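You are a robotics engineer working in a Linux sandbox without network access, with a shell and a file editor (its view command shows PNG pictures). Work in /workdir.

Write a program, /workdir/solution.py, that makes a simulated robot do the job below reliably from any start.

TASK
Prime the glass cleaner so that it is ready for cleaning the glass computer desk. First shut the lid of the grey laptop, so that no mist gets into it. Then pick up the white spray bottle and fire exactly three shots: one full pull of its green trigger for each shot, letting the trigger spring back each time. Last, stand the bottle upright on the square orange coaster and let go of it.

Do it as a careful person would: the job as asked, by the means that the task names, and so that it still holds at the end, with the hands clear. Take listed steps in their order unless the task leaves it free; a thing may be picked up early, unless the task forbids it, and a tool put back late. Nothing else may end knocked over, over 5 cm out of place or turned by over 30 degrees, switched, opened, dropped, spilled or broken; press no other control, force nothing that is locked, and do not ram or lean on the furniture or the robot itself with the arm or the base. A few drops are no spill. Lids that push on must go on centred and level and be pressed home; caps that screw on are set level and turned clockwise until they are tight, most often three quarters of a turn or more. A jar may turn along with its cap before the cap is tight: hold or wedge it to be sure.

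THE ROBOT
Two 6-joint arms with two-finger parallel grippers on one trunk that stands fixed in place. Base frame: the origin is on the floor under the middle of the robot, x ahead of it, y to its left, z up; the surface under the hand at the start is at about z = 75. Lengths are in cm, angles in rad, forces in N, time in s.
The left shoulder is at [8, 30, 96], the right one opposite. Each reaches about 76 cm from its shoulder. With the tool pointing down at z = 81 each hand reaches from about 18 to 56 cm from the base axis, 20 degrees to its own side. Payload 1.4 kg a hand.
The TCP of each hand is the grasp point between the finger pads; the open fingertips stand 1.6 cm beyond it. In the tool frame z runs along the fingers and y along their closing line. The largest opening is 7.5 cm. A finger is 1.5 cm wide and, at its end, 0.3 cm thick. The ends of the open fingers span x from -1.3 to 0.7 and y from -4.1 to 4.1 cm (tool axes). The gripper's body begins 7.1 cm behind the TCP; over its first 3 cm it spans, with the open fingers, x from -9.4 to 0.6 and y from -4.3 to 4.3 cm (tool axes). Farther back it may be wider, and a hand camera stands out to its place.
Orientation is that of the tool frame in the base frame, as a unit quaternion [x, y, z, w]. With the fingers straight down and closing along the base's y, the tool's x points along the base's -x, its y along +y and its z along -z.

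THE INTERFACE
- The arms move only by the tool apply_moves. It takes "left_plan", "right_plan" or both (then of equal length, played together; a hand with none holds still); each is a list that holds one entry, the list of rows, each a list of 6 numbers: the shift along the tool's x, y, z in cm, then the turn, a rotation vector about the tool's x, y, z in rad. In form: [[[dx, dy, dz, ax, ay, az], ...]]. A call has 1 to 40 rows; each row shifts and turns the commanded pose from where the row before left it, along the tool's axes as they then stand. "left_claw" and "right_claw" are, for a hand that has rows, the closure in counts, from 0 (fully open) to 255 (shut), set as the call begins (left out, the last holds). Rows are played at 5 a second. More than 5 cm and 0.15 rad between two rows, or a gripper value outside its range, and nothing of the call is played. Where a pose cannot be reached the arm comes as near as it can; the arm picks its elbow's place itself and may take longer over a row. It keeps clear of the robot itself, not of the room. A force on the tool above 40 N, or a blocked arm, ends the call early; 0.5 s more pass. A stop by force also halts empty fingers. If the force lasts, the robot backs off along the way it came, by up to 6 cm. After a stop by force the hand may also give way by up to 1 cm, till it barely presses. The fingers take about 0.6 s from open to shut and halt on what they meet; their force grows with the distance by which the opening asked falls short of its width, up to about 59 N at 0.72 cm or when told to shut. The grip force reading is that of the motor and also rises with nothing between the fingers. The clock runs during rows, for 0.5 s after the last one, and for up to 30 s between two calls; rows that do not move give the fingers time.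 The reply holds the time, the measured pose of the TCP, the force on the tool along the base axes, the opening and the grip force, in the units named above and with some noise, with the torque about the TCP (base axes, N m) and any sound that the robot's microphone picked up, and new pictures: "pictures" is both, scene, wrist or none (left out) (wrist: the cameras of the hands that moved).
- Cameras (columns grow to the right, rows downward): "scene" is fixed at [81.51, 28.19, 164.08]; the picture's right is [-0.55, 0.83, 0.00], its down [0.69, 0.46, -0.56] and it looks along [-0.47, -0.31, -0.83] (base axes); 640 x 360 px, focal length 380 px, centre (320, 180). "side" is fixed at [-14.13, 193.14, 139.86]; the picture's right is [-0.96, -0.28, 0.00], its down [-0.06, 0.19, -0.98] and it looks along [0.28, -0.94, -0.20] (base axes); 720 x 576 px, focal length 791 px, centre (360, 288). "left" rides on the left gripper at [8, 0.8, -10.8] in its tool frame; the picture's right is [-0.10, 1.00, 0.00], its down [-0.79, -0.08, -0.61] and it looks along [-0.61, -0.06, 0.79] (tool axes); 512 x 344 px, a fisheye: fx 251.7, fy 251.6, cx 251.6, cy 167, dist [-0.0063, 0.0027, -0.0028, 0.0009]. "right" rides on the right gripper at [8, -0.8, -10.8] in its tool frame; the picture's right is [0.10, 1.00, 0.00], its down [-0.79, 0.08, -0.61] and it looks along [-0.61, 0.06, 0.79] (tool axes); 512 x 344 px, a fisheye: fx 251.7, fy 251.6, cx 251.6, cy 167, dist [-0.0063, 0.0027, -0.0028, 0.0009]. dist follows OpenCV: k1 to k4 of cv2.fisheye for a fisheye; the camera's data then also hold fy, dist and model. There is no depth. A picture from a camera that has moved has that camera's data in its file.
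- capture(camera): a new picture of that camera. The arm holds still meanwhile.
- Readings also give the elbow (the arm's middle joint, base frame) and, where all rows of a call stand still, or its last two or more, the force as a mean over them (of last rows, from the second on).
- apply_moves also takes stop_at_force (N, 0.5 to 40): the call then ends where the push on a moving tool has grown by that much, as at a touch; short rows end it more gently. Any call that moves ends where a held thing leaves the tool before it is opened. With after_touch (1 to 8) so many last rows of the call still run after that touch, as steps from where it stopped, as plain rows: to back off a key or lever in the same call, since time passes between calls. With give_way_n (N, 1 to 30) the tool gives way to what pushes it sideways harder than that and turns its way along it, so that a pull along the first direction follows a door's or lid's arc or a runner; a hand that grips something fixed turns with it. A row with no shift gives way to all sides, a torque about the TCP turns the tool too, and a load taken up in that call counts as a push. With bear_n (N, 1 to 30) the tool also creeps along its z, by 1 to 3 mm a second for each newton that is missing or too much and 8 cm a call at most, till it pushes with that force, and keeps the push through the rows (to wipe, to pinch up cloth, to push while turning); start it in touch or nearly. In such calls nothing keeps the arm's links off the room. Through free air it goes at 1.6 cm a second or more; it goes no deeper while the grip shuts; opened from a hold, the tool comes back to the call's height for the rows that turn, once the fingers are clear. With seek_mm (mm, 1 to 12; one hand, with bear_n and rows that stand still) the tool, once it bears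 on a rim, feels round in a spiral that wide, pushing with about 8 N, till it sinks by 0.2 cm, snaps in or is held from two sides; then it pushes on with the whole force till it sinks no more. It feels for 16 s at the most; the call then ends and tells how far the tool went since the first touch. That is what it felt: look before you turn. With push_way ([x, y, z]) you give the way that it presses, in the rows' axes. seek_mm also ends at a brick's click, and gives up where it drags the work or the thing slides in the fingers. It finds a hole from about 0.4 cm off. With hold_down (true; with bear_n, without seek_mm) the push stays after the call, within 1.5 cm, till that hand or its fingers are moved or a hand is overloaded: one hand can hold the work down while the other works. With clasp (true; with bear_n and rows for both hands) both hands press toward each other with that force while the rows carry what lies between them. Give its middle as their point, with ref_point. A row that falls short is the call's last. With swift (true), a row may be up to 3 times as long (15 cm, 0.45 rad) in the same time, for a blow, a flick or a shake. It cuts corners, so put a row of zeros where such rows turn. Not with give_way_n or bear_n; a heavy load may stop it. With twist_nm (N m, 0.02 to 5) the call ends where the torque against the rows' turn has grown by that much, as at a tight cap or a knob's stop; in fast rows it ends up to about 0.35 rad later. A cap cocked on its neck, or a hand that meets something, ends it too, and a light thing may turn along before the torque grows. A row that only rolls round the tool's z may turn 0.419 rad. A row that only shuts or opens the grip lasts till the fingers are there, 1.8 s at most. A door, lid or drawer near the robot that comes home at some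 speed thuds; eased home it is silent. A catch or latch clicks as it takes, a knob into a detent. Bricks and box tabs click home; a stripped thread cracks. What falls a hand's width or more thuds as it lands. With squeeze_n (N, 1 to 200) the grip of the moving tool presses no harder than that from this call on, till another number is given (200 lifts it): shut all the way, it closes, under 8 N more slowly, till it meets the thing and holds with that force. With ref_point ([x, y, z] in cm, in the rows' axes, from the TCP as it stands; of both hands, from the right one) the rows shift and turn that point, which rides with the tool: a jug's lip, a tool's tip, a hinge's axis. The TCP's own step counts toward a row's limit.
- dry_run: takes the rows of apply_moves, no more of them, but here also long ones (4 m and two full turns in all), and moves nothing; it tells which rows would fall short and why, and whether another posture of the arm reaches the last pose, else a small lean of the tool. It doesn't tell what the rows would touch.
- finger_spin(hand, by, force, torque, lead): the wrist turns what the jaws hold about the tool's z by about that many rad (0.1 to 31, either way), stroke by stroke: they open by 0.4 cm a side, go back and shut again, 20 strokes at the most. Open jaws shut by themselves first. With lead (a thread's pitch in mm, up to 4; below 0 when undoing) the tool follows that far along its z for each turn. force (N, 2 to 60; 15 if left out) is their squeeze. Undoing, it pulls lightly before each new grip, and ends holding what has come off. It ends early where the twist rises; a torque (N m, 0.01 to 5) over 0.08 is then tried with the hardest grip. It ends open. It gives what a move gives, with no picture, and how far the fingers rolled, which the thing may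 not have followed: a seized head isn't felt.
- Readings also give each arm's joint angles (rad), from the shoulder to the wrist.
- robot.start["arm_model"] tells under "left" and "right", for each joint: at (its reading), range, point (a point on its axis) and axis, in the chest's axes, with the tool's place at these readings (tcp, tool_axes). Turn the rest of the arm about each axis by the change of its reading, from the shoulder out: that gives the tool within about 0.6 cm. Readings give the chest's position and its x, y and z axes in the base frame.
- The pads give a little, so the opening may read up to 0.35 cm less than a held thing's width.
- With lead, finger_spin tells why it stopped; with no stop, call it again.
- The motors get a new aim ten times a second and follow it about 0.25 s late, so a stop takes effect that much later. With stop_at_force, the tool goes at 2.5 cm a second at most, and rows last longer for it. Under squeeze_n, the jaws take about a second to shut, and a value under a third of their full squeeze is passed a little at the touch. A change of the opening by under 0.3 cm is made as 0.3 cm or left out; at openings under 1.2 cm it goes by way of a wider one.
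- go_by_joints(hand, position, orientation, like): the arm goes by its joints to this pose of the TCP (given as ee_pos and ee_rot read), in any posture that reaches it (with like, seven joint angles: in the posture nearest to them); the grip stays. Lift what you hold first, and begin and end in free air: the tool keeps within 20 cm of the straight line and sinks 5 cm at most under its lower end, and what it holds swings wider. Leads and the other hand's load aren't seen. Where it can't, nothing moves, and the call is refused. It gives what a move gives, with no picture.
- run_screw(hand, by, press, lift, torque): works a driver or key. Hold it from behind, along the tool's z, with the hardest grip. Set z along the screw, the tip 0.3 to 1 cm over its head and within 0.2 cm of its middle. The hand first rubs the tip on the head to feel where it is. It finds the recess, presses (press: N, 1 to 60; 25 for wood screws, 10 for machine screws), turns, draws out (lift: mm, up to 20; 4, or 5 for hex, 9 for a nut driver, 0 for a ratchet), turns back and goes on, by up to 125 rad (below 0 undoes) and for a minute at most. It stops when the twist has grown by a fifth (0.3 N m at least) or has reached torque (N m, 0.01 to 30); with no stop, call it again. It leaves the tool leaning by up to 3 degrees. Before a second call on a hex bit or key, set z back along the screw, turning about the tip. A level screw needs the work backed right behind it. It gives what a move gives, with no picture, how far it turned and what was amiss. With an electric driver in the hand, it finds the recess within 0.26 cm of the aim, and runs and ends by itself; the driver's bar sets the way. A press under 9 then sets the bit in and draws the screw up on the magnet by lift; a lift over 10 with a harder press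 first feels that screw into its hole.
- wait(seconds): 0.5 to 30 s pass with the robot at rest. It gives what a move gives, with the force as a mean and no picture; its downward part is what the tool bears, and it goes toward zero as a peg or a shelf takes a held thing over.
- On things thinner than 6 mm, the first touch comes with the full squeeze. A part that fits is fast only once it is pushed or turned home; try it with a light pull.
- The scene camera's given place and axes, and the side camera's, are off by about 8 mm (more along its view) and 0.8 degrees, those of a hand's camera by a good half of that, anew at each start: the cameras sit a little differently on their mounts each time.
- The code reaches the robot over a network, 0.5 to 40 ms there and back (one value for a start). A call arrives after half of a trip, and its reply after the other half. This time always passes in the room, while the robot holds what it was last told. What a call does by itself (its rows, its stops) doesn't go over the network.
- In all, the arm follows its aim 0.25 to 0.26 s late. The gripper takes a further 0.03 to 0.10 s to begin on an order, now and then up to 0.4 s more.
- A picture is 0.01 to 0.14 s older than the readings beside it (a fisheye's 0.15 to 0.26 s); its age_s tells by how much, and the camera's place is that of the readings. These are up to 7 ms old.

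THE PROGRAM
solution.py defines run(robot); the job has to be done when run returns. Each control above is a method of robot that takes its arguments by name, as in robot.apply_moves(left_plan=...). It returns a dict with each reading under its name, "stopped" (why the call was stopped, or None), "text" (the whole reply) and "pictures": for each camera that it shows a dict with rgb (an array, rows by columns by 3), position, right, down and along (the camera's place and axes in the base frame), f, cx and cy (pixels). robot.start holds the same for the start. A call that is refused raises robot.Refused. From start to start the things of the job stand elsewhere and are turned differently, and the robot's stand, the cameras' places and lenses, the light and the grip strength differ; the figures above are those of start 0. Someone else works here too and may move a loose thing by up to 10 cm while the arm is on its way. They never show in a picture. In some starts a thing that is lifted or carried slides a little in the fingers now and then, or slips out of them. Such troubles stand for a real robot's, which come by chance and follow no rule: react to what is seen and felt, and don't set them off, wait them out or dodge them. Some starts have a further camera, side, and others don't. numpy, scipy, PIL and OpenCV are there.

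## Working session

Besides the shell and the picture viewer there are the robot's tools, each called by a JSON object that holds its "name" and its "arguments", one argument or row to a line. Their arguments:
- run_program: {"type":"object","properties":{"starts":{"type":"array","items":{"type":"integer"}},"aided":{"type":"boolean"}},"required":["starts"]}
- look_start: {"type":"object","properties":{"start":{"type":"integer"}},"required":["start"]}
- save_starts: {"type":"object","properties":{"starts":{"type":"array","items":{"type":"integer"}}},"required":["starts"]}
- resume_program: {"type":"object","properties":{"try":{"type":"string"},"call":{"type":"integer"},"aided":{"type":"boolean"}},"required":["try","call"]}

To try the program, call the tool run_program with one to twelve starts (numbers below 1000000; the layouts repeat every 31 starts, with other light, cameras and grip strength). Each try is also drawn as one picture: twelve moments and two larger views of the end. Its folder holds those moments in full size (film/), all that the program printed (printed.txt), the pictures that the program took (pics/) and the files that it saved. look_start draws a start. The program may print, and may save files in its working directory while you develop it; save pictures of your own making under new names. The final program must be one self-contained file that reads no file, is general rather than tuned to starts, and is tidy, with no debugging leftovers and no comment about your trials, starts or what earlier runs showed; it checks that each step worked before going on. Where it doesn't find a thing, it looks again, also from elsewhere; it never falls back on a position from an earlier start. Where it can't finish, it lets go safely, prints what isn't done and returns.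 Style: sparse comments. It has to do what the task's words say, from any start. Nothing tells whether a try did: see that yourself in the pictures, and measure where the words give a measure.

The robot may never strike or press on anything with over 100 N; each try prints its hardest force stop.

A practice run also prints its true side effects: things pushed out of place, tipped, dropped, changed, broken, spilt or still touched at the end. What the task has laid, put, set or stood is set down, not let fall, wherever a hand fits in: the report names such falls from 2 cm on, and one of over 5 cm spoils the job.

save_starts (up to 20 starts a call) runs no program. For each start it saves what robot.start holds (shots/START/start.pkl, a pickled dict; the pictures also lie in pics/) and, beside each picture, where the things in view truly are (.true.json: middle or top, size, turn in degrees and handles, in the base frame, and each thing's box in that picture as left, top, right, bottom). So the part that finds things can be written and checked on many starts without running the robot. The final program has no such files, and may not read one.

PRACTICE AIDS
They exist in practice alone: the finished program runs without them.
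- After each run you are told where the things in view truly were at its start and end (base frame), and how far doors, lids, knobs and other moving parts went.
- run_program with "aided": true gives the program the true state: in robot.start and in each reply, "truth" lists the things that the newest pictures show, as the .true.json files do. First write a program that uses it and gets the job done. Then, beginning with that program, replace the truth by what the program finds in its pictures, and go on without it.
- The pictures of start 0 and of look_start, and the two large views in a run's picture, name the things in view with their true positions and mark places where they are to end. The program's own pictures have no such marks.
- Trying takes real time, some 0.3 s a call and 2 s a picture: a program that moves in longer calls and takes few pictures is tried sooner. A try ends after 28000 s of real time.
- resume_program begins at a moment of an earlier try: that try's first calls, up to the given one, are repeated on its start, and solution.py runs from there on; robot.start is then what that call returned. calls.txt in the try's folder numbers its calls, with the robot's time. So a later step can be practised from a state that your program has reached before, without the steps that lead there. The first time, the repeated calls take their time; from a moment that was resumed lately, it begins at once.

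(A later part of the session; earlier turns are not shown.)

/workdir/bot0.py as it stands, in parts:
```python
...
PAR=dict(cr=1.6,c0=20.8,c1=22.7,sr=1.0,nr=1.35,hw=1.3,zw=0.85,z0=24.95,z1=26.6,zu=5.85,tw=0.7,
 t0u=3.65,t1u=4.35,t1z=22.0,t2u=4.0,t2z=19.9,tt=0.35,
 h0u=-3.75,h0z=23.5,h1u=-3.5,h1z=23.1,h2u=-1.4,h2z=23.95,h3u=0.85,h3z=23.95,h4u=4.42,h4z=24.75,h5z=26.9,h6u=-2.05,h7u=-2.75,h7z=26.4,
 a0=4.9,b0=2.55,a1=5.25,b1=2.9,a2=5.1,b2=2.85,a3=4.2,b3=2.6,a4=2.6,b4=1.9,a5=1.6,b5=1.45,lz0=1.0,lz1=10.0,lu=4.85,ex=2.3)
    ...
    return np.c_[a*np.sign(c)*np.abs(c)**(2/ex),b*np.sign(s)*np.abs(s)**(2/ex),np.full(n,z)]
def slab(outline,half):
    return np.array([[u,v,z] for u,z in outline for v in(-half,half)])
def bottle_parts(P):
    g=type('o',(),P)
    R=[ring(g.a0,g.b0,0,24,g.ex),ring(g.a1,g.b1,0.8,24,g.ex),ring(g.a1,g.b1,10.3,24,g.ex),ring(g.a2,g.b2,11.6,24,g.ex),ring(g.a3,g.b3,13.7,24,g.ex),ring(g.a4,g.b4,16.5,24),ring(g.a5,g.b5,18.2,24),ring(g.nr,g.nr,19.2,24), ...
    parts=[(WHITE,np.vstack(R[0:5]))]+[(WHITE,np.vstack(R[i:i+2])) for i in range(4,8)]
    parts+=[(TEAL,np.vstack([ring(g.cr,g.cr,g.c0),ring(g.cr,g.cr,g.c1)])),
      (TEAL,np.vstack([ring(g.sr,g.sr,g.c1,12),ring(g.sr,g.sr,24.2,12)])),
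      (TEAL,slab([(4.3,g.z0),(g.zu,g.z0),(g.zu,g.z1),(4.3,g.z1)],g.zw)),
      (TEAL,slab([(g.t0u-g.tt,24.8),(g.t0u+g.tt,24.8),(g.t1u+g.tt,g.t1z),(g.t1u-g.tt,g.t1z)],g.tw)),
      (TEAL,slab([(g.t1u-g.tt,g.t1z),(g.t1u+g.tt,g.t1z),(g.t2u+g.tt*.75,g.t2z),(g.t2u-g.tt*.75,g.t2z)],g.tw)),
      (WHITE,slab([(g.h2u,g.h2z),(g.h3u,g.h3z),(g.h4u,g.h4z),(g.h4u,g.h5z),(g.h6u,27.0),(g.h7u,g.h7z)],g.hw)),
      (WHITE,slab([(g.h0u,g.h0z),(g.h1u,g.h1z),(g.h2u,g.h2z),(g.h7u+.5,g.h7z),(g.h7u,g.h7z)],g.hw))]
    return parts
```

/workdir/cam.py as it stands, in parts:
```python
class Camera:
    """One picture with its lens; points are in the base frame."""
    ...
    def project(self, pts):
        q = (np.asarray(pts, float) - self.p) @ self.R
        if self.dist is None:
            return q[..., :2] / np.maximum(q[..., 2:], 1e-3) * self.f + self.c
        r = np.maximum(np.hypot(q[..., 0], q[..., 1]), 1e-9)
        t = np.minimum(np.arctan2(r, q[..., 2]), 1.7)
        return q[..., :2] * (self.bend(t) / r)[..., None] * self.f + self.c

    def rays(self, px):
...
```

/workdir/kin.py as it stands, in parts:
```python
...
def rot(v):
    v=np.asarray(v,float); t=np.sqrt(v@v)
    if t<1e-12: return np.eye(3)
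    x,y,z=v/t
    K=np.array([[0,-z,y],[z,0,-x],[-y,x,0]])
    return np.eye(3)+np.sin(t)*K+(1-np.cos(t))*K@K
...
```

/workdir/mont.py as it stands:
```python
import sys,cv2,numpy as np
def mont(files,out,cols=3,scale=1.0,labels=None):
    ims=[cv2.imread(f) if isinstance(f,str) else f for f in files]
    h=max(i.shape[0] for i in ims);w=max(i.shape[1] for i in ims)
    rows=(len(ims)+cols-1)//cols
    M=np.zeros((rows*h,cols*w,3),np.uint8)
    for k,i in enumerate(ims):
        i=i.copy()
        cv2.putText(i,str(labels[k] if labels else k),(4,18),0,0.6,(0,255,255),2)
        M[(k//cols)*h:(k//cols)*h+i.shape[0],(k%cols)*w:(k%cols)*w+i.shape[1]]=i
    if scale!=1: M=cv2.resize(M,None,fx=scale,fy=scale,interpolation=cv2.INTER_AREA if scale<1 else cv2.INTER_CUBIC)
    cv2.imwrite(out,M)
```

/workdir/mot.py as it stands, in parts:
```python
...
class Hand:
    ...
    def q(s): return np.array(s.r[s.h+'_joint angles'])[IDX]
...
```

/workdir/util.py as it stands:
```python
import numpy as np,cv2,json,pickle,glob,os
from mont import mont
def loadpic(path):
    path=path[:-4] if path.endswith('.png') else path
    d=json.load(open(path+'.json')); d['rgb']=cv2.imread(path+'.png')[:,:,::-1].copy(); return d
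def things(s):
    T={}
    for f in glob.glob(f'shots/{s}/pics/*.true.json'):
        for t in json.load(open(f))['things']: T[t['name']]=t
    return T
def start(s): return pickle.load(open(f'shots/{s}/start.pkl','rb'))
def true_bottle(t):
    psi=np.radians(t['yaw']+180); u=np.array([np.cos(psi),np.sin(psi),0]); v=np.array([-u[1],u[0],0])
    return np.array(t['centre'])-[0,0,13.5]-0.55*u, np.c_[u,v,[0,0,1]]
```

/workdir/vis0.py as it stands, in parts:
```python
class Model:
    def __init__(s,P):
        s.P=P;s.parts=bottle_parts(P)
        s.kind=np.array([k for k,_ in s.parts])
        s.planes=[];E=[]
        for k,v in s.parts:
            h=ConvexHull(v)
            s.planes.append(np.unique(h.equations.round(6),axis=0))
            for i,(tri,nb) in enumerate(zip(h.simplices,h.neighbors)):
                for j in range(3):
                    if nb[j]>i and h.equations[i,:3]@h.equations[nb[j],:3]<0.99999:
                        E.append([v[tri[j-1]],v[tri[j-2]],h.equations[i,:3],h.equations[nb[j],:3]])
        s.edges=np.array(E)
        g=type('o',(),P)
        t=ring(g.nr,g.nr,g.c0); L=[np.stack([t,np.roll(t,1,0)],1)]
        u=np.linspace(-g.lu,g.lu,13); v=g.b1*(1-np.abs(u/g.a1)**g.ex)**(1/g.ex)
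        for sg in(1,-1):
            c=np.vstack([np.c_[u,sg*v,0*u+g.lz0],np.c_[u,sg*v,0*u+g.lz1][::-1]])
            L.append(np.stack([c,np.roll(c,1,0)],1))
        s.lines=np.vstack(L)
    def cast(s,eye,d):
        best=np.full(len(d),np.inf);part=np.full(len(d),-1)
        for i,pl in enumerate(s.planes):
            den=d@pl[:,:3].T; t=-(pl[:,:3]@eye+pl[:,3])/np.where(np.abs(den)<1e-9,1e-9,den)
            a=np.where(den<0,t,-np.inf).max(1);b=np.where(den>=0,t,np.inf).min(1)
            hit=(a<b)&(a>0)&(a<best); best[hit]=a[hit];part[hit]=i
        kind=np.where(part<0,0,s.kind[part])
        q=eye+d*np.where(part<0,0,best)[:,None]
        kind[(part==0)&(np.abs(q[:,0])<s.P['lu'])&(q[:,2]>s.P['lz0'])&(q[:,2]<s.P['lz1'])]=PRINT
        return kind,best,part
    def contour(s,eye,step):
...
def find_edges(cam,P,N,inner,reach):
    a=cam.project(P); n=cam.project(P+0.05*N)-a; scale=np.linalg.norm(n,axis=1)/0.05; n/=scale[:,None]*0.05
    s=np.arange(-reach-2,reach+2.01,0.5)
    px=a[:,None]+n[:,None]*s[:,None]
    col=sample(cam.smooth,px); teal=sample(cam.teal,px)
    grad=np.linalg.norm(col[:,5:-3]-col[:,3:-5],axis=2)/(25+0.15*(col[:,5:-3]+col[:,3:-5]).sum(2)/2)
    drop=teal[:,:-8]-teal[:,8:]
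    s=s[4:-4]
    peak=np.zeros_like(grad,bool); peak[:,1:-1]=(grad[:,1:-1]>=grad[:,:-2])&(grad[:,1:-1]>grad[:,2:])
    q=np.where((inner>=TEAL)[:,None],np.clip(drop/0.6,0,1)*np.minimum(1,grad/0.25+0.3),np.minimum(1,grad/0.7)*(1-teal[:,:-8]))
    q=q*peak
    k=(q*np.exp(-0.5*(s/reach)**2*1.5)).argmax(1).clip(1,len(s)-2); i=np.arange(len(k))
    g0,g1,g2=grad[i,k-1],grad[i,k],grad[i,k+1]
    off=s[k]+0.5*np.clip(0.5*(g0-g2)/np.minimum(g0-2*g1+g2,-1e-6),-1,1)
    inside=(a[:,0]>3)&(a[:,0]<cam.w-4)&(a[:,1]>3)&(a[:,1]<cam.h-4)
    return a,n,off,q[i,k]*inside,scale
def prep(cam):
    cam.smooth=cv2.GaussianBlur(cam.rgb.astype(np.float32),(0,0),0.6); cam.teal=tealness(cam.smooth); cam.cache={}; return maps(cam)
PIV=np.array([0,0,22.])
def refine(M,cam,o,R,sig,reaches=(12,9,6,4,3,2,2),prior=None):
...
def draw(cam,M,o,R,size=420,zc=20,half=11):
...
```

View /workdir/v/a.png

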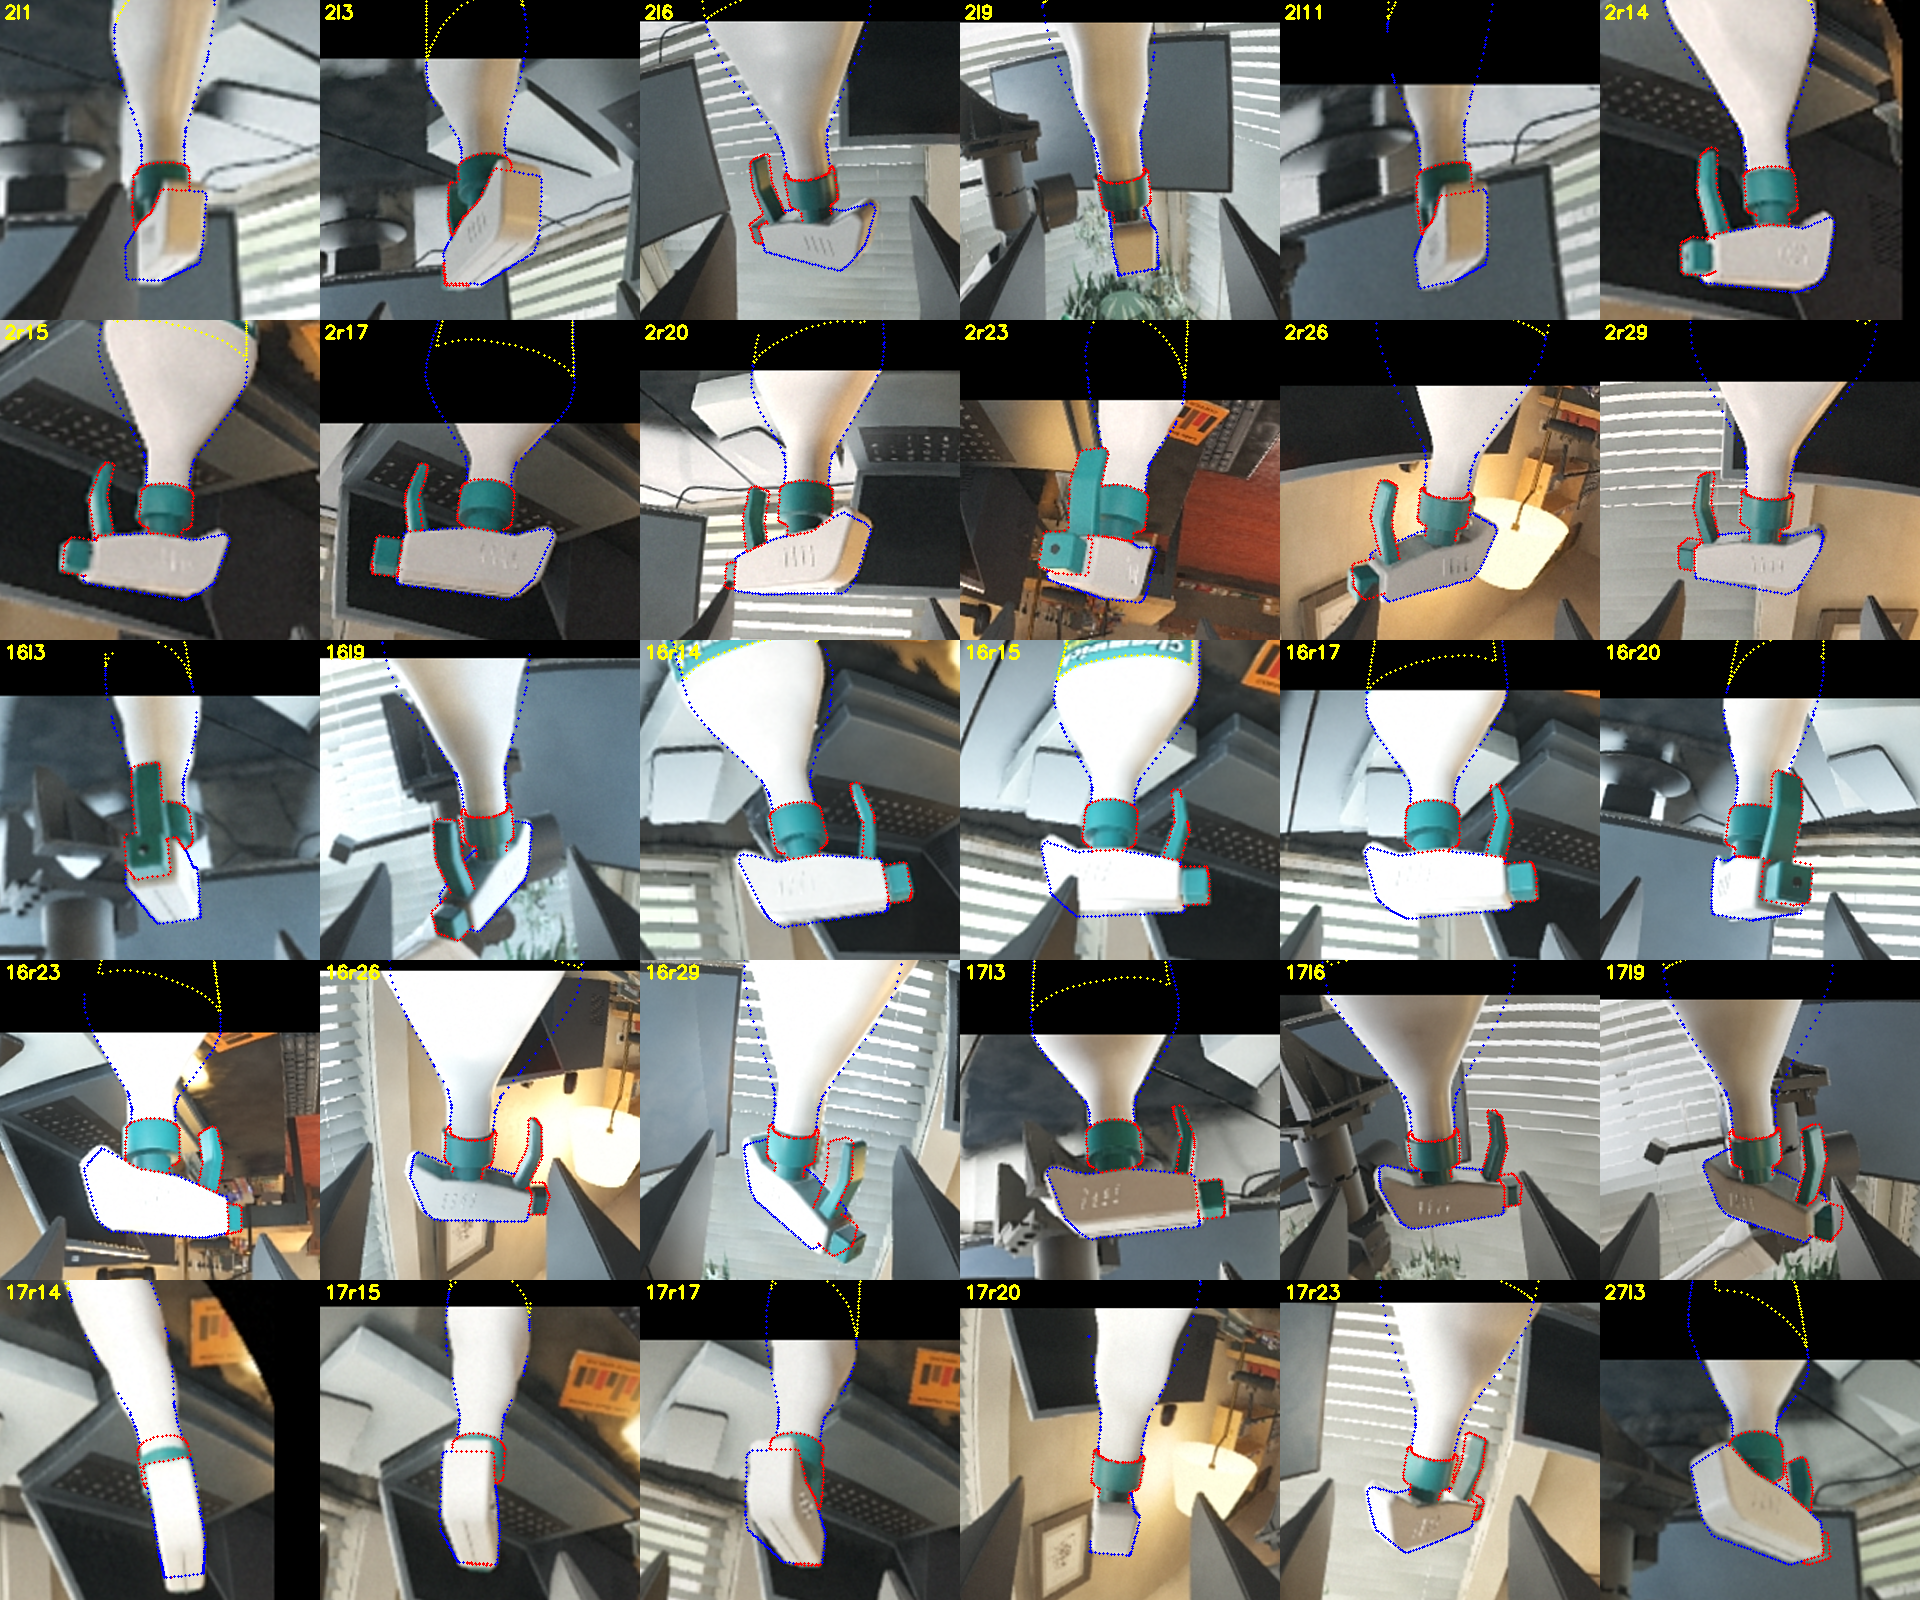

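```bash
cd /workdir; python3 - <<'E'
import re
s=open('bot0.py').read()
s=s.replace('''def slab(outline,half):
    return np.array([[u,v,z] for u,z in outline for v in(-half,half)])''','''def slab(outline,half,bevel=0.0):
    o=np.array(outline,float); t=np.roll(o,-1,0)-o; t/=np.linalg.norm(t,axis=1)[:,None]
    n=t@[[0,1],[-1,0]]; m=n+np.roll(n,1,0); inset=o+bevel*m/(1+(n*np.roll(n,1,0)).sum(1))[:,None]
    return np.array([[u,sg*v,z] for pts,v in((o,half-bevel),(inset,half)) for u,z in pts for sg in(-1,1)])''')
s=s.replace("(g.h7u,g.h7z)],g.hw))","(g.h7u,g.h7z)],g.hw,g.hb))").replace("(4.3,g.z1)],g.zw)","(4.3,g.z1)],g.zw,0.1)").replace("ex=2.3)","ex=2.3,hb=0.2,ex3=2.2)").replace("13.7,24,g.ex)","13.7,24,g.ex3)")
s=s.replace("[(g.t0u-g.tt,24.8),(g.t0u+g.tt,24.8),(g.t1u+g.tt,g.t1z),(g.t1u-g.tt,g.t1z)]","[(g.t0u-g.tt,24.8),(g.t1u-g.tt,g.t1z),(g.t1u+g.tt,g.t1z),(g.t0u+g.tt,24.8)]")
open('bot0.py','w').write(s)
s=open('vis0.py').read()
s=s.replace("for sg in(1,-1):\n            c=","for sg in(1,):\n            c=").replace("kind[(part==0)&","kind[(part==0)&(q[:,1]>0)&")
s=s.replace("np.clip(drop/0.6,0,1)*np.minimum(1,grad/0.25+0.3)","np.clip(0.3+drop/0.6,0,1)*np.minimum(1,grad/0.3)*(0.6+0.4*np.minimum(1,grad))")
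open('vis0.py','w').write(s)
E
cat > t5.py <<'E'
from util import *
from kin import *
from scipy.spatial import cKDTree
np.set_printoptions(suppress=True,linewidth=150,precision=2)
for f in('cam','bot0','vis0'): exec(open(f+'.py').read())
P=dict(PAR);M=Model(P)
V=[]
for s,i,e,o1,R1,good in pickle.load(open('fits.pkl','rb')):
    if (s,i) in((16,29),(17,14)): continue
    V.append([prep(Camera(e['pic'])),o1,R1,true_bottle(things(s)['spray bottle'])[1],0.06,None])
for s in (1,3,8,9,11,13,14,17,19,22,24,26,28):
    o,R=true_bottle(things(s)['spray bottle']); c=prep(Camera(start(s)['pictures']['side']))
    o=o+0.25*R[:,0]
    o1,R1,I=refine(M,c,o,R,[1]*3+[0.01]*3);V.append([c,o1,R1,R,0.01,o])
keys=[k for k in P if k not in('a1','b1','zu','sr_')]
for it in range(6):
    Ms=[Model({**P,k:P[k]+0.05}) for k in keys]
    H=np.eye(len(keys))/0.3**2;g=np.zeros(len(keys));tot=[]
    for v in V:
        c,o,R,R0,sg,o0=v
        o,R,I=refine(M,c,o,R,[0.7 if o0 is not None else 2]*3+[sg]*3,(5,4,3,2.5),prior=(o0 if o0 is not None else o+(R-R0)@PIV,R0));v[1:3]=o,R
        eye=R.T@(c.p-o)
        def disp(m):
            p,nr,inner,_,_=m.contour(eye,0.15)
            _,j=cKDTree(np.c_[p,nr,inner]).query(np.c_[I['p'],I['nr'],I['inner']])
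            return ((p[j]-I['p'])*nr[j]).sum(1)
        d0=disp(M)
        A=np.array([np.clip(disp(m)-d0,-0.08,0.08)/0.05 for m in Ms]).T*I['scale'][:,None]
        w=I['w'];J=I['J'];r=I['off']
        B=A.T@(J*w[:,None]);Hi=np.linalg.inv(I['H'])
        H+=A.T@(A*w[:,None])-B@Hi@B.T;g+=A.T@(w*r)
        tot.append(((I['q']>0.3)&(np.abs(r)<1)).sum()/(I['q']>0).sum())
    x=np.linalg.solve(H,g)*1.3
    for k,d in zip(keys,x):P[k]+=np.clip(d,-.2,.2)
    M=Model(P);print(it,np.mean(tot),np.abs(x).max(),flush=True)
print({k:round(float(v),2) for k,v in P.items()})
pickle.dump(P,open('par.pkl','wb'))
mont([draw(v[0],M,v[1],v[2],size=380,half=9) for v in V[0:38:3]]+[draw(v[0],M,v[1],v[2],size=380,zc=14,half=15) for v in V[-13:-11]],'v/a.png',5)
E
time python3 t5.py
```

```text
0 0.5832178628033704 0.16504660217549344
1 0.6371100450591904 0.12044403809415856
2 0.6824658955486178 0.13421571940430818
3 0.7160963202330143 0.1024301096912791
4 0.7477583433583422 0.08574776159738051
5 0.7608907139192751 0.09605511135466943
{'cr': 1.64, 'c0': 21.05, 'c1': 22.84, 'sr': 1.04, 'nr': 1.39, 'hw': 1.2, 'zw': 0.74, 'z0': 25.35, 'z1': 26.93, 'zu': 5.85, 'tw': 0.61, 't0u': 3.61, 't1u': 4.33, 't1z': 22.29, 't2u': 4.11, 't2z': 20.31, 'tt': 0.37, 'h0u': -4.01, 'h0z': 23.31, 'h1u': -3.41, 'h1z': 22.73, 'h2u': -1.48, 'h2z': 23.88, 'h3u': 1.25, 'h3z': 24.08, 'h4u': 4.39, 'h4z': 25.03, 'h5z': 27.21, 'h6u': -1.92, 'h7u': -3.06, 'h7z': 26.42, 'a0': 4.62, 'b0': 2.22, 'a1': 5.25, 'b1': 2.9, 'a2': 4.92, 'b2': 2.65, 'a3': 3.87, 'b3': 2.22, 'a4': 2.37, 'b4': 2.09, 'a5': 1.48, 'b5': 1.48, 'lz0': 1.46, 'lz1': 10.14, 'lu': 4.89, 'ex': 2.81, 'hb': 0.13, 'ex3': 2.27}
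real	2m7.379s
user	4m6.134s
sys	0m1.396s
```

```bash
cd /workdir; sed -i 's/(g.h6u,27.0)/(g.h6u,g.h6z)/' bot0.py; python3 - <<'E'
s=open('t5.py').read()
s=s.replace("P=dict(PAR);M","P=pickle.load(open('par.pkl','rb'));P['h6z']=27.0\nfor k in P:\n    if k in('c0','c1','z0','z1') or (k[-1]=='z' and k[0] in 'th'): P[k]-=0.15\nP['h5z']=27.0;M")
s=s.replace("'sr_'","'h5z'").replace("range(6)","range(9)").replace("open('par.pkl','wb')","open('par2.pkl','wb')").replace("*1.3","*1.6")
open('t5.py','w').write(s)
E
python3 t5.py
```

```text
0 0.754882205988897 0.12888423680522051
1 0.7733076154429136 0.05844661744892913
2 0.7758388581888735 0.04571814510355823
3 0.7752549796595045 0.031229811964360234
4 0.7738734885615365 0.028306765229948783
5 0.7716914205541126 0.021164577192465468
6 0.7719793837921333 0.01290637597359578
7 0.7729747693002446 0.015728759186544577
8 0.7720465114818524 0.07450798103334723
{'cr': 1.65, 'c0': 20.84, 'c1': 22.61, 'sr': 1.03, 'nr': 1.39, 'hw': 1.18, 'zw': 0.73, 'z0': 25.14, 'z1': 26.71, 'zu': 5.85, 'tw': 0.61, 't0u': 3.53, 't1u': 4.32, 't1z': 22.09, 't2u': 4.1, 't2z': 20.11, 'tt': 0.37, 'h0u': -3.99, 'h0z': 23.04, 'h1u': -3.36, 'h1z': 22.49, 'h2u': -1.51, 'h2z': 23.65, 'h3u': 1.37, 'h3z': 23.89, 'h4u': 4.39, 'h4z': 24.84, 'h5z': 27.0, 'h6u': -2.18, 'h7u': -3.08, 'h7z': 26.13, 'a0': 4.82, 'b0': 2.49, 'a1': 5.25, 'b1': 2.9, 'a2': 4.77, 'b2': 2.48, 'a3': 3.72, 'b3': 2.14, 'a4': 2.24, 'b4': 2.03, 'a5': 1.41, 'b5': 1.41, 'lz0': 1.27, 'lz1': 9.94, 'lu': 4.89, 'ex': 2.86, 'hb': 0.08, 'ex3': 2.44, 'h6z': 26.67}
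```

View /workdir/v/a.png

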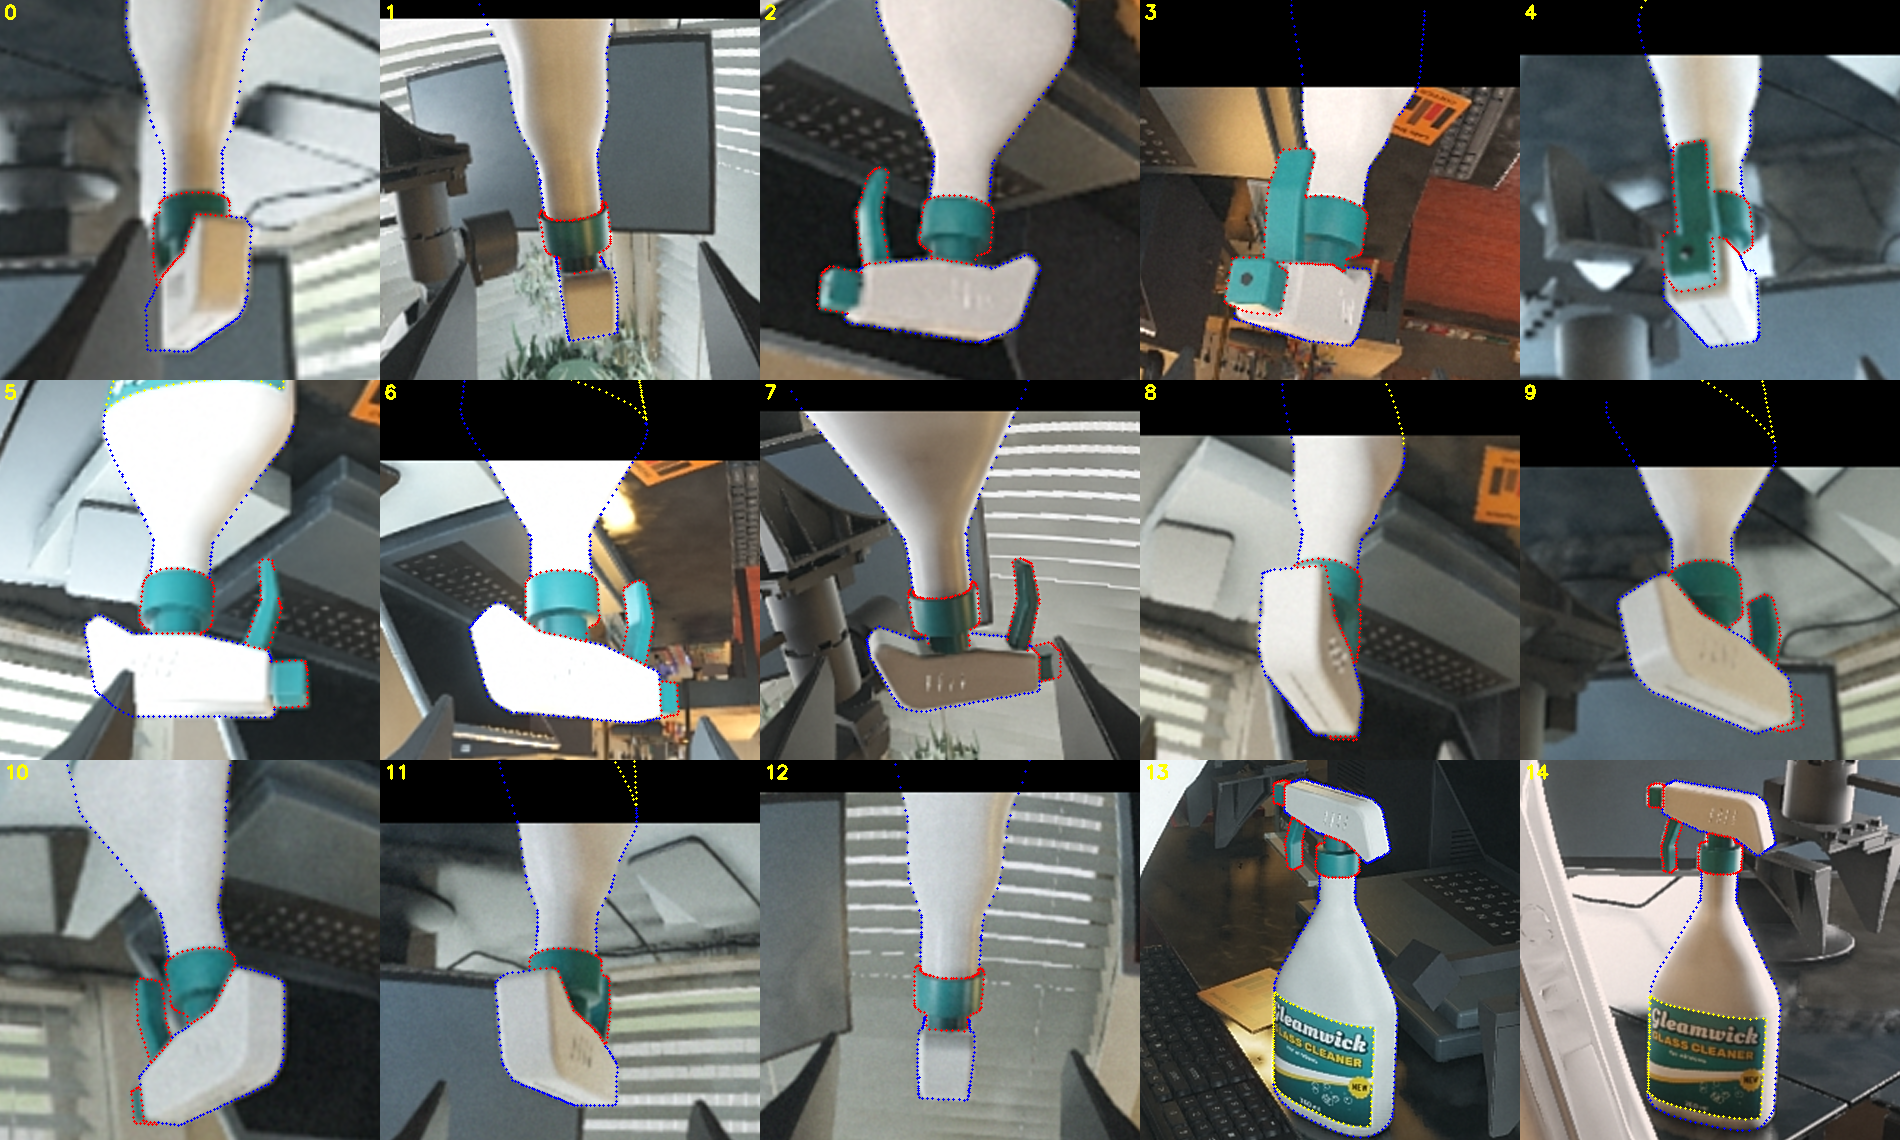

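```bash
cd /workdir; python3 - <<'E'
from util import *
L=pickle.load(open(f'runs/006_start27/log.pkl','rb'))
E=[e for e in L['log'] if e['h']=='right' and e['pic'] is not None][-2:]
ims=[]
for e in E:
    im=cv2.resize(e['pic']['rgb'][110:330,60:440,::-1],None,fx=4,fy=4,interpolation=cv2.INTER_CUBIC)
    im=(255*(im/255.)**0.7).astype(np.uint8)
    for x in range(60,440,10):
        for y in range(110,330,10):
            cv2.circle(im,(int((x-60)*4+2),int((y-110)*4+2)),1 if x%50 or y%50 else 3,(0,0,255),-1)
    ims.append(im);print(e['gap'])
mont(ims,'v/a.png',1)
E
```

```text
7.49
2.48
```

View /workdir/v/a.png

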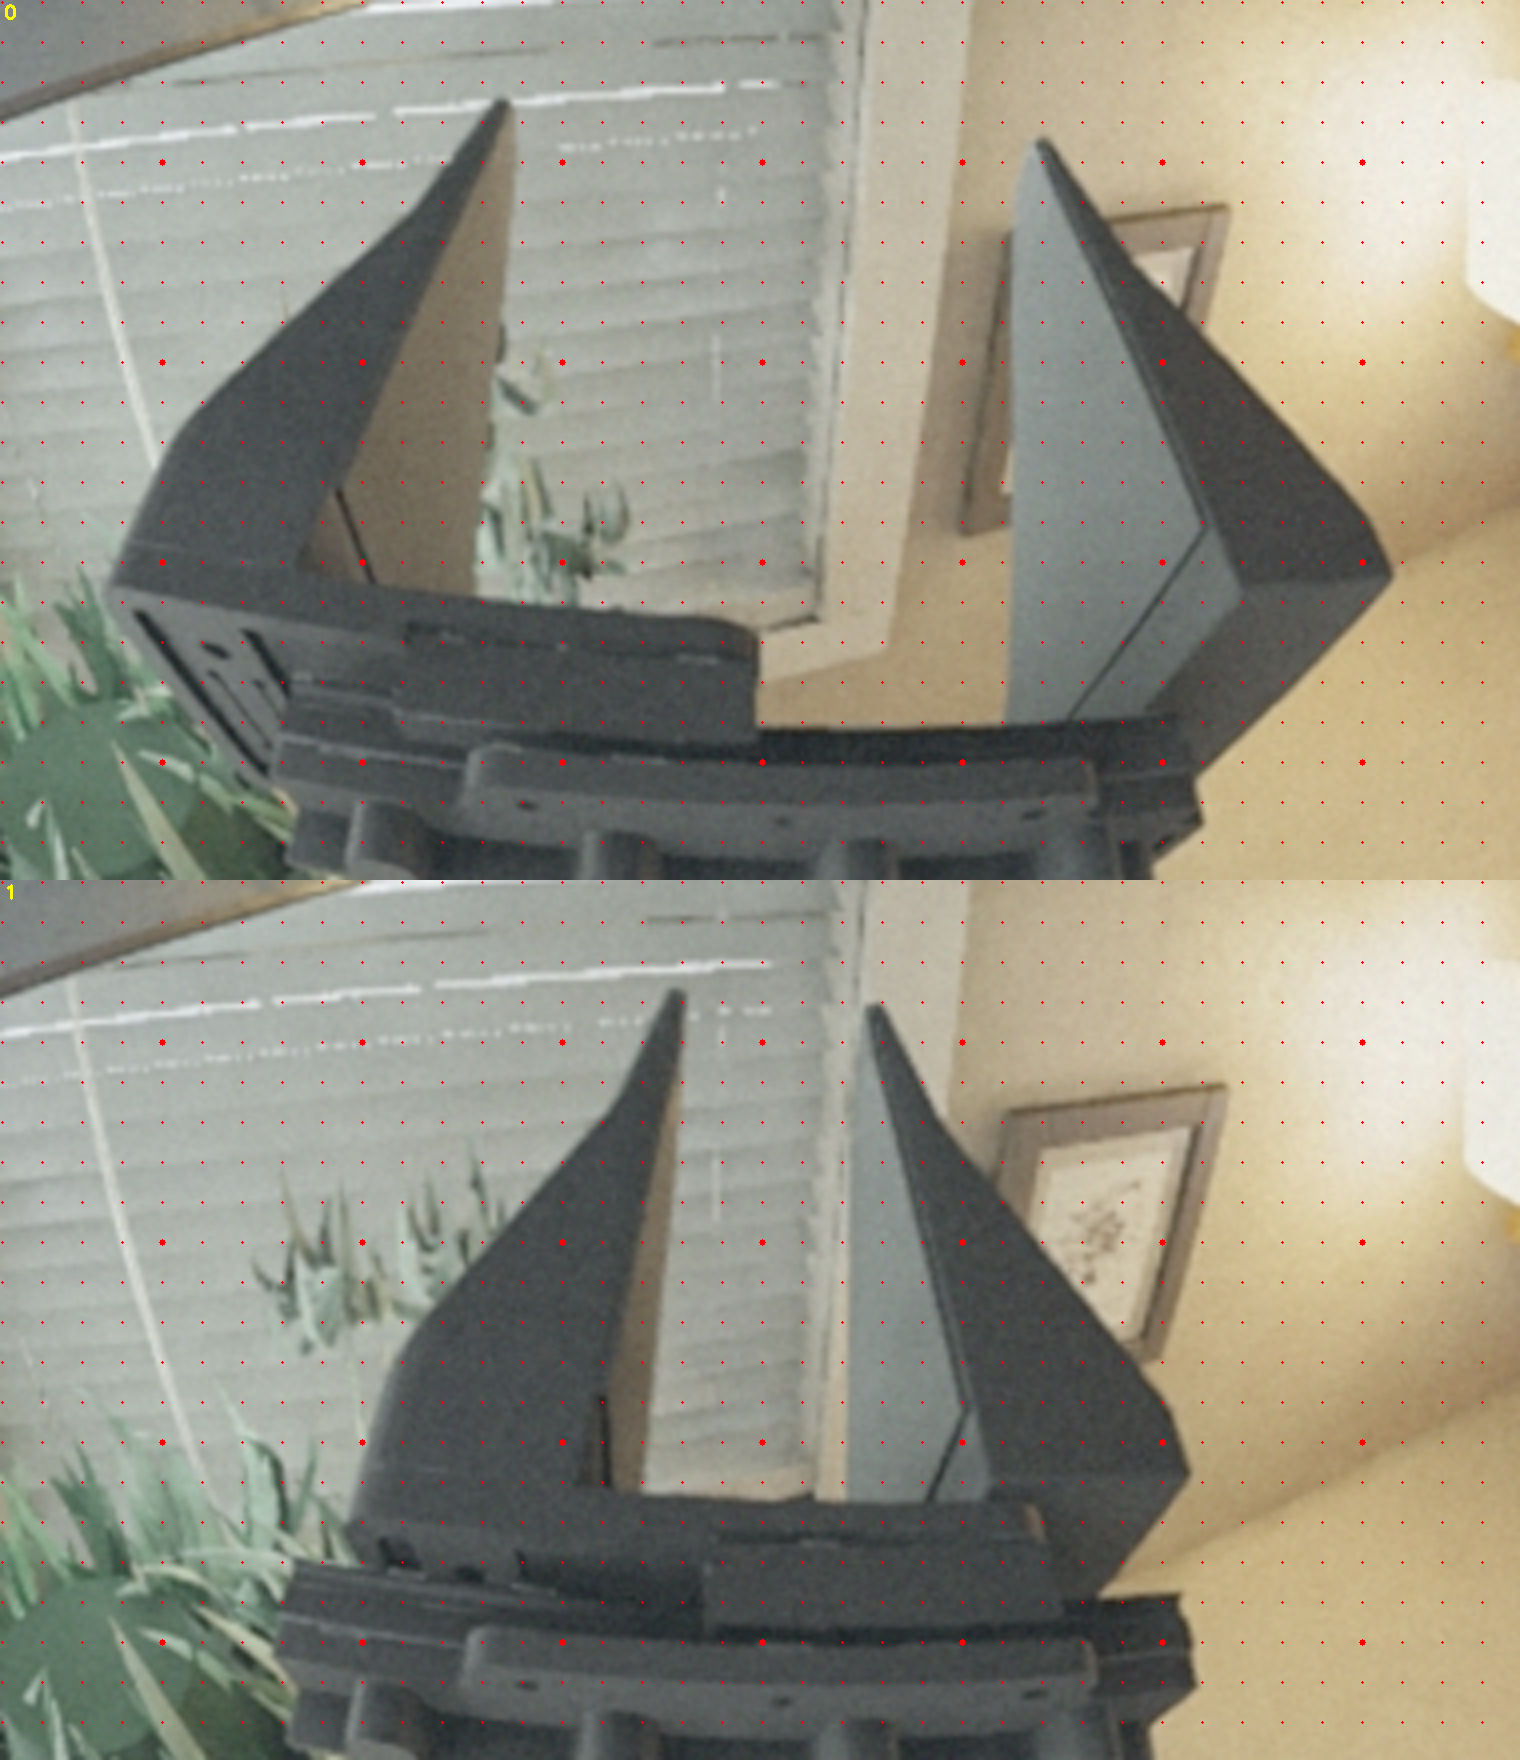

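```bash
cd /workdir; python3 - <<'E'
from util import *
from kin import *
exec(open('cam.py').read())
np.set_printoptions(suppress=True,precision=2)
L=pickle.load(open(f'runs/006_start27/log.pkl','rb'))
e=[e for e in L['log'] if e['h']=='right' and e['pic'] is not None][-2]
c=Camera(e['pic']);p,R=e['pose'];c.p=R.T@(c.p-p);c.R=R.T@c.R
print(c.p,c.R.T)
def ray(X,Y): return c.rays(np.array([60+(X-2)/4,110+((Y%880)-2)/4]))
def tri(a,b,sg):
    A=np.c_[ray(*a),-ray(*b)];t,res=np.linalg.lstsq(A,np.array([0,sg*2.505,0]),rcond=None)[:2]
    return c.p+t[0]*ray(*a),np.sqrt(res)
for n,a,b,sg in [('tip',(503,99),(676,989),-1),('k1',(412,212),(610,1113),-1),('k2',(178,435),(408,1345),-1),('base',(107,585),(347,1522),-1),('groove',(338,490),(602,1397),-1),
 ('tip',(1043,138),(876,1004),1),('k1',(1135,265),(940,1120),1),('k2',(1368,515),(1165,1405),1),('base',(1393,575),(1189,1473),1),('ibase',(1240,585),(990,1477),1),('groove',(1203,525),(968,1408),1),
 ('up',(1017,195),(857,1062),1),('up',(1011,300),(849,1170),1),('up',(1011,450),(848,1322),1),('up',(1012,600),(847,1478),1),
 ('up',(516,150),(682,1040),-1),('up',(505,300),(671,1195),-1),('up',(486,450),(656,1350),-1),('up',(473,580),(643,1482),-1),('rail',(760,640),(1045,1525),-1)]:
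    print(n,*tri(a,b,sg))
E
```

```text
[  7.88  -0.85 -10.74] [[ 0.1   1.   -0.  ]
 [-0.79  0.08 -0.61]
 [-0.61  0.06  0.79]]
tip [ 0.42 -3.92  1.47] [0.03]
k1 [ 0.35 -4.51 -1.22] [0.06]
k2 [ 0.41 -5.99 -5.15] [0.04]
base [ 0.15 -6.2  -6.86] [0.06]
groove [ 0.39 -4.11 -5.49] [0.03]
tip [0.58 3.93 1.39] [0.04]
k1 [ 0.83  4.35 -1.77] [0.12]
k2 [ 0.73  6.14 -5.56] [0.01]
base [ 0.59  6.27 -6.25] [0.02]
ibase [ 0.67  4.28 -6.26] [0.03]
groove [ 0.4   4.27 -5.35] [0.02]
up [-0.57  3.84  1.52] [0.01]
up [-1.73  3.82  0.4 ] [0.01]
up [-3.3   3.94 -1.24] [0.02]
up [-4.64  4.05 -3.09] [0.]
up [-0.54 -3.79  1.61] [0.03]
up [-2.29 -3.78  0.19] [0.02]
up [-3.6  -3.82 -1.65] [0.06]
up [-4.83 -3.89 -3.14] [0.07]
rail [ 0.34 -0.17 -6.59] [0.02]
```

```bash
cd /workdir; cat > t6.py <<'E'
from util import *
from kin import *
from scipy.optimize import minimize
np.set_printoptions(suppress=True,linewidth=150,precision=2)
for f in('cam','bot0','vis0'): exec(open(f+'.py').read())
FP=np.array([[0.55,3.98,1.5],[0.55,4.4,-1.4],[0.55,6.05,-5.35],[0.55,6.25,-6.3],[0.55,3.8,1.3],[0.55,4.25,-6.25],[-0.6,3.8,1.55],[-1.9,3.8,0.3],[-3.4,3.88,-1.4],[-4.7,3.97,-3.1]])
SEG=[(0,1,14),(1,2,16),(2,3,4),(4,5,14),(6,7,6),(7,8,6),(8,9,6)]
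def pts(FP):
    P=[];T=[]
    for sg in(1,-1):
        F=FP*[1,sg,1]
        for a,b,n in SEG:
            f=(np.arange(n)+.5)/n;P.append(F[a]+f[:,None]*(F[b]-F[a]));T.append(np.tile(F[b]-F[a],(n,1)))
    return np.vstack(P),np.vstack(T)
class Set:
    def __init__(s,items):
        s.G=0
        for pic,(p,R) in items:
            c=prep(Camera(pic));s.G=s.G+np.array(c.ridges)/len(items)
        c.p=R.T@(c.p-p);c.R=R.T@c.R;s.c=c;s.p0=c.p.copy();s.R0=c.R.copy()
        s.B=np.array([cv2.GaussianBlur(g,(0,0),1.5) for g in s.G]);s.F=np.array([cv2.GaussianBlur(g,(0,0),0.6) for g in s.G])
        P,T=pts(FP);t=c.project(P+0.01*T)-c.project(P);s.bin=np.round(np.arctan2(t[:,0],-t[:,1])/np.pi*6).astype(int)%6
    def score(s,x,P):
        from scipy.ndimage import map_coordinates
        q=s.c.project((P-s.p0-x[:3])@rot(x[3:]/100)+s.p0)
        return map_coordinates(s.F,[s.bin,q[:,1],q[:,0]],order=1).mean()
    def fit(s,P,x=None):
        if x is None:
            g=np.arange(-1.2,1.21,0.12);X=np.array(np.meshgrid(g,g,g)).reshape(3,-1).T
            q=np.round(s.c.project(P[None]-X[:,None])).astype(int)
            S=s.B[s.bin,q[...,1].clip(0,343),q[...,0].clip(0,511)].mean(1)-0.01*(X**2).sum(1)
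            x=np.r_[X[S.argmax()],0,0,0]
        r=minimize(lambda x:-s.score(x,P)+0.01*(x[:3]@x[:3])+0.008*(x[3:]@x[3:]),x,method='Nelder-Mead',options=dict(initial_simplex=x+np.vstack([np.zeros(6),np.diag([.06]*3+[.4]*3)]),xatol=0.005,fatol=1e-4))
        s.x=r.x;return r.x,s.score(r.x,P)
sets=[];names=[]
for run,ss in(('006',(2,16,17,27)),('005',(2,8,12,16,17,27))):
  for s in ss:
    L=pickle.load(open(f'runs/{run}_start{s}/log.pkl','rb'))
    for h in('left','right'):
        it=[(e['pic'],e['pose']) for e in L['log'] if e['h']==h and e['pic'] is not None and e['gap']>7]
        sets.append(Set(it if run=='006' else it[:1]));names.append((run,s,h))
for s in range(31):
    st=start(s)
    for h in('left','right'):
        sets.append(Set([(st['pictures'][h],(np.array(st[h+'_ee_pos']),Rot.from_quat(st[h+'_ee_rot']).as_matrix()))]));names.append(('st',s,h))
P=pts(FP)[0]
for S in sets:S.fit(P)
for it in range(3):
    free=[(i,j) for i in range(10) for j in((1,) if i not in(1,2) else (1,2))]+[(i,0) for i in(6,)]
    def mk(v):
        F=FP.copy()
        for (i,j),d in zip(free,v):F[i,j]+=d
        return F
    r=minimize(lambda v:-np.mean([S.score(S.x,pts(mk(v))[0]) for S in sets[:20]])+0.02*v@v,np.zeros(len(free)),method='Powell',options=dict(xtol=1e-2,ftol=1e-3,direc=0.03*np.eye(len(free))))
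    FP=mk(r.x);P=pts(FP)[0]
    R=[S.fit(P) for S in sets]
    X=np.array([r[0] for r in R]);sc=np.array([r[1] for r in R])
    print(it,sc.mean(),'mean',X[20:].mean(0),'std',X[20:].std(0))
print(FP.round(2).tolist())
for n,r in sorted(zip(names,R),key=lambda a:(a[0][1],a[0][2])):
    if n[1] in(2,16,17,27,8): print(n,r[0],'%.2f'%r[1], (np.array([0,0,0.])-r[0][:3])-np.cross(r[0][3:]/100,-sets[names.index(n)].p0))
print(np.sort(sc[20:]))
E
time python3 t6.py
```

```text
0 0.6170984725367029 mean [-0.26 -0.02 -0.14 -0.16  0.24 -0.07] std [0.4  0.28 0.48 0.38 0.26 0.34]
1 0.6193758464852073 mean [-0.27 -0.02 -0.13 -0.18  0.36 -0.08] std [0.4  0.28 0.47 0.39 0.24 0.31]
2 0.6201875922106894 mean [-0.27 -0.02 -0.12 -0.17  0.35 -0.07] std [0.4  0.28 0.47 0.39 0.23 0.33]
[[0.55, 3.95, 1.5], [0.55, 4.47, -1.47], [0.55, 5.99, -5.19], [0.55, 6.1, -6.3], [0.55, 3.66, 1.3], [0.55, 4.09, -6.25], [-0.58, 3.79, 1.55], [-1.9, 3.81, 0.3], [-3.4, 3.91, -1.4], [-4.7, 3.97, -3.1]]
('006', 2, 'left') [-0.68  0.28  0.33 -0.69  0.21 -0.11] 0.83 [ 0.66 -0.36 -0.35]
('005', 2, 'left') [-0.61  0.21  0.31 -0.67 -0.07  0.12] 0.71 [ 0.62 -0.27 -0.31]
('st', 2, 'left') [-0.61  0.19  0.23 -0.66  0.23 -0.16] 0.63 [ 0.58 -0.27 -0.26]
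('006', 2, 'right') [ 0.13 -0.2   0.32  0.51  0.47  0.46] 0.79 [-0.18  0.29 -0.36]
('005', 2, 'right') [ 0.16 -0.24  0.17  0.68  0.18  0.24] 0.69 [-0.18  0.33 -0.19]
('st', 2, 'right') [-0.06 -0.29  0.35  0.22  0.58 -0.38] 0.62 [-0.    0.29 -0.4 ]
('005', 8, 'left') [-0.01 -0.56  0.12  0.08  0.25  0.16] 0.73 [-0.02  0.58 -0.14]
('st', 8, 'left') [ 0.07 -0.57  0.01 -0.11  0.16  0.07] 0.54 [-0.09  0.56 -0.02]
('005', 8, 'right') [-0.16  0.18 -0.26  0.38  0.02  0.38] 0.74 [ 0.16 -0.11  0.26]
('st', 8, 'right') [-0.27  0.09 -0.13  0.1   0.6  -0.44] 0.66 [ 0.2  -0.12  0.08]
('006', 16, 'left') [-0.3   0.35 -0.21 -0.53 -0.11  0.06] 0.79 [ 0.31 -0.4   0.22]
('005', 16, 'left') [-0.25  0.35 -0.26 -0.4  -0.07 -0.03] 0.73 [ 0.26 -0.4   0.27]
('st', 16, 'left') [-0.29  0.39 -0.33 -0.72 -0.05  0.65] 0.45 [ 0.29 -0.42  0.33]
('006', 16, 'right') [-0.7  -0.07  0.25 -0.45  0.6   0.61] 0.79 [ 0.64  0.07 -0.29]
('005', 16, 'right') [-0.6  -0.02  0.14 -0.69 -0.08  0.57] 0.72 [ 0.61 -0.01 -0.13]
('st', 16, 'right') [-0.74 -0.21  0.35 -0.41  0.38 -0.38] 0.66 [ 0.7   0.13 -0.37]
('006', 17, 'left') [-0.44  0.03 -0.32  0.01  0.5  -0.18] 0.83 [ 0.38 -0.05  0.28]
('005', 17, 'left') [-0.38  0.04 -0.46  0.04  0.02 -0.  ] 0.74 [ 0.38 -0.03  0.46]
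('st', 17, 'left') [-0.45  0.04 -0.38 -0.21  0.24  0.13] 0.55 [ 0.42 -0.06  0.35]
('006', 17, 'right') [-0.62  0.32 -0.27 -0.11  0.9   0.08] 0.77 [ 0.53 -0.32  0.2 ]
('005', 17, 'right') [-0.55  0.28 -0.34 -0.29  0.46  0.08] 0.72 [ 0.5  -0.31  0.3 ]
('st', 17, 'right') [-0.58  0.26 -0.32 -0.1   0.91 -0.52] 0.58 [ 0.47 -0.31  0.25]
('006', 27, 'left') [-0.78 -0.29  0.58 -0.01  0.68 -0.41] 0.79 [ 0.71  0.26 -0.64]
('005', 27, 'left') [-0.77 -0.26  0.53  0.04  0.32 -0.21] 0.73 [ 0.74  0.24 -0.55]
('st', 27, 'left') [-0.73 -0.26  0.49 -0.18  0.26  0.17] 0.45 [ 0.7   0.25 -0.51]
('006', 27, 'right') [-0.04 -0.06 -0.11 -0.56  0.37  0.58] 0.79 [0.01 0.05 0.09]
('005', 27, 'right') [-0.02 -0.03 -0.03 -0.63 -0.22  0.68] 0.66 [0.05 0.01 0.05]
('st', 27, 'right') [-0.1  -0.21  0.08 -0.81  0.26 -0.23] 0.66 [ 0.08  0.11 -0.1 ]
[0.44 0.45 0.45 0.45 0.46 0.48 0.49 0.5  0.5  0.5  0.51 0.51 0.52 0.52 0.52 0.53 0.53 0.54 0.54 0.54 0.54 0.55 0.55 0.56 0.56 0.56 0.57 0.57 0.57
 0.57 0.57 0.58 0.58 0.58 0.58 0.58 0.59 0.59 0.6  0.61 0.61 0.62 0.62 0.62 0.62 0.63 0.63 0.64 0.65 0.66 0.66 0.66 0.66 0.66 0.67 0.67 0.67 0.67
 0.68 0.68 0.74 0.74]
real	0m42.791s
user	0m36.346s
sys	0m6.527s
```

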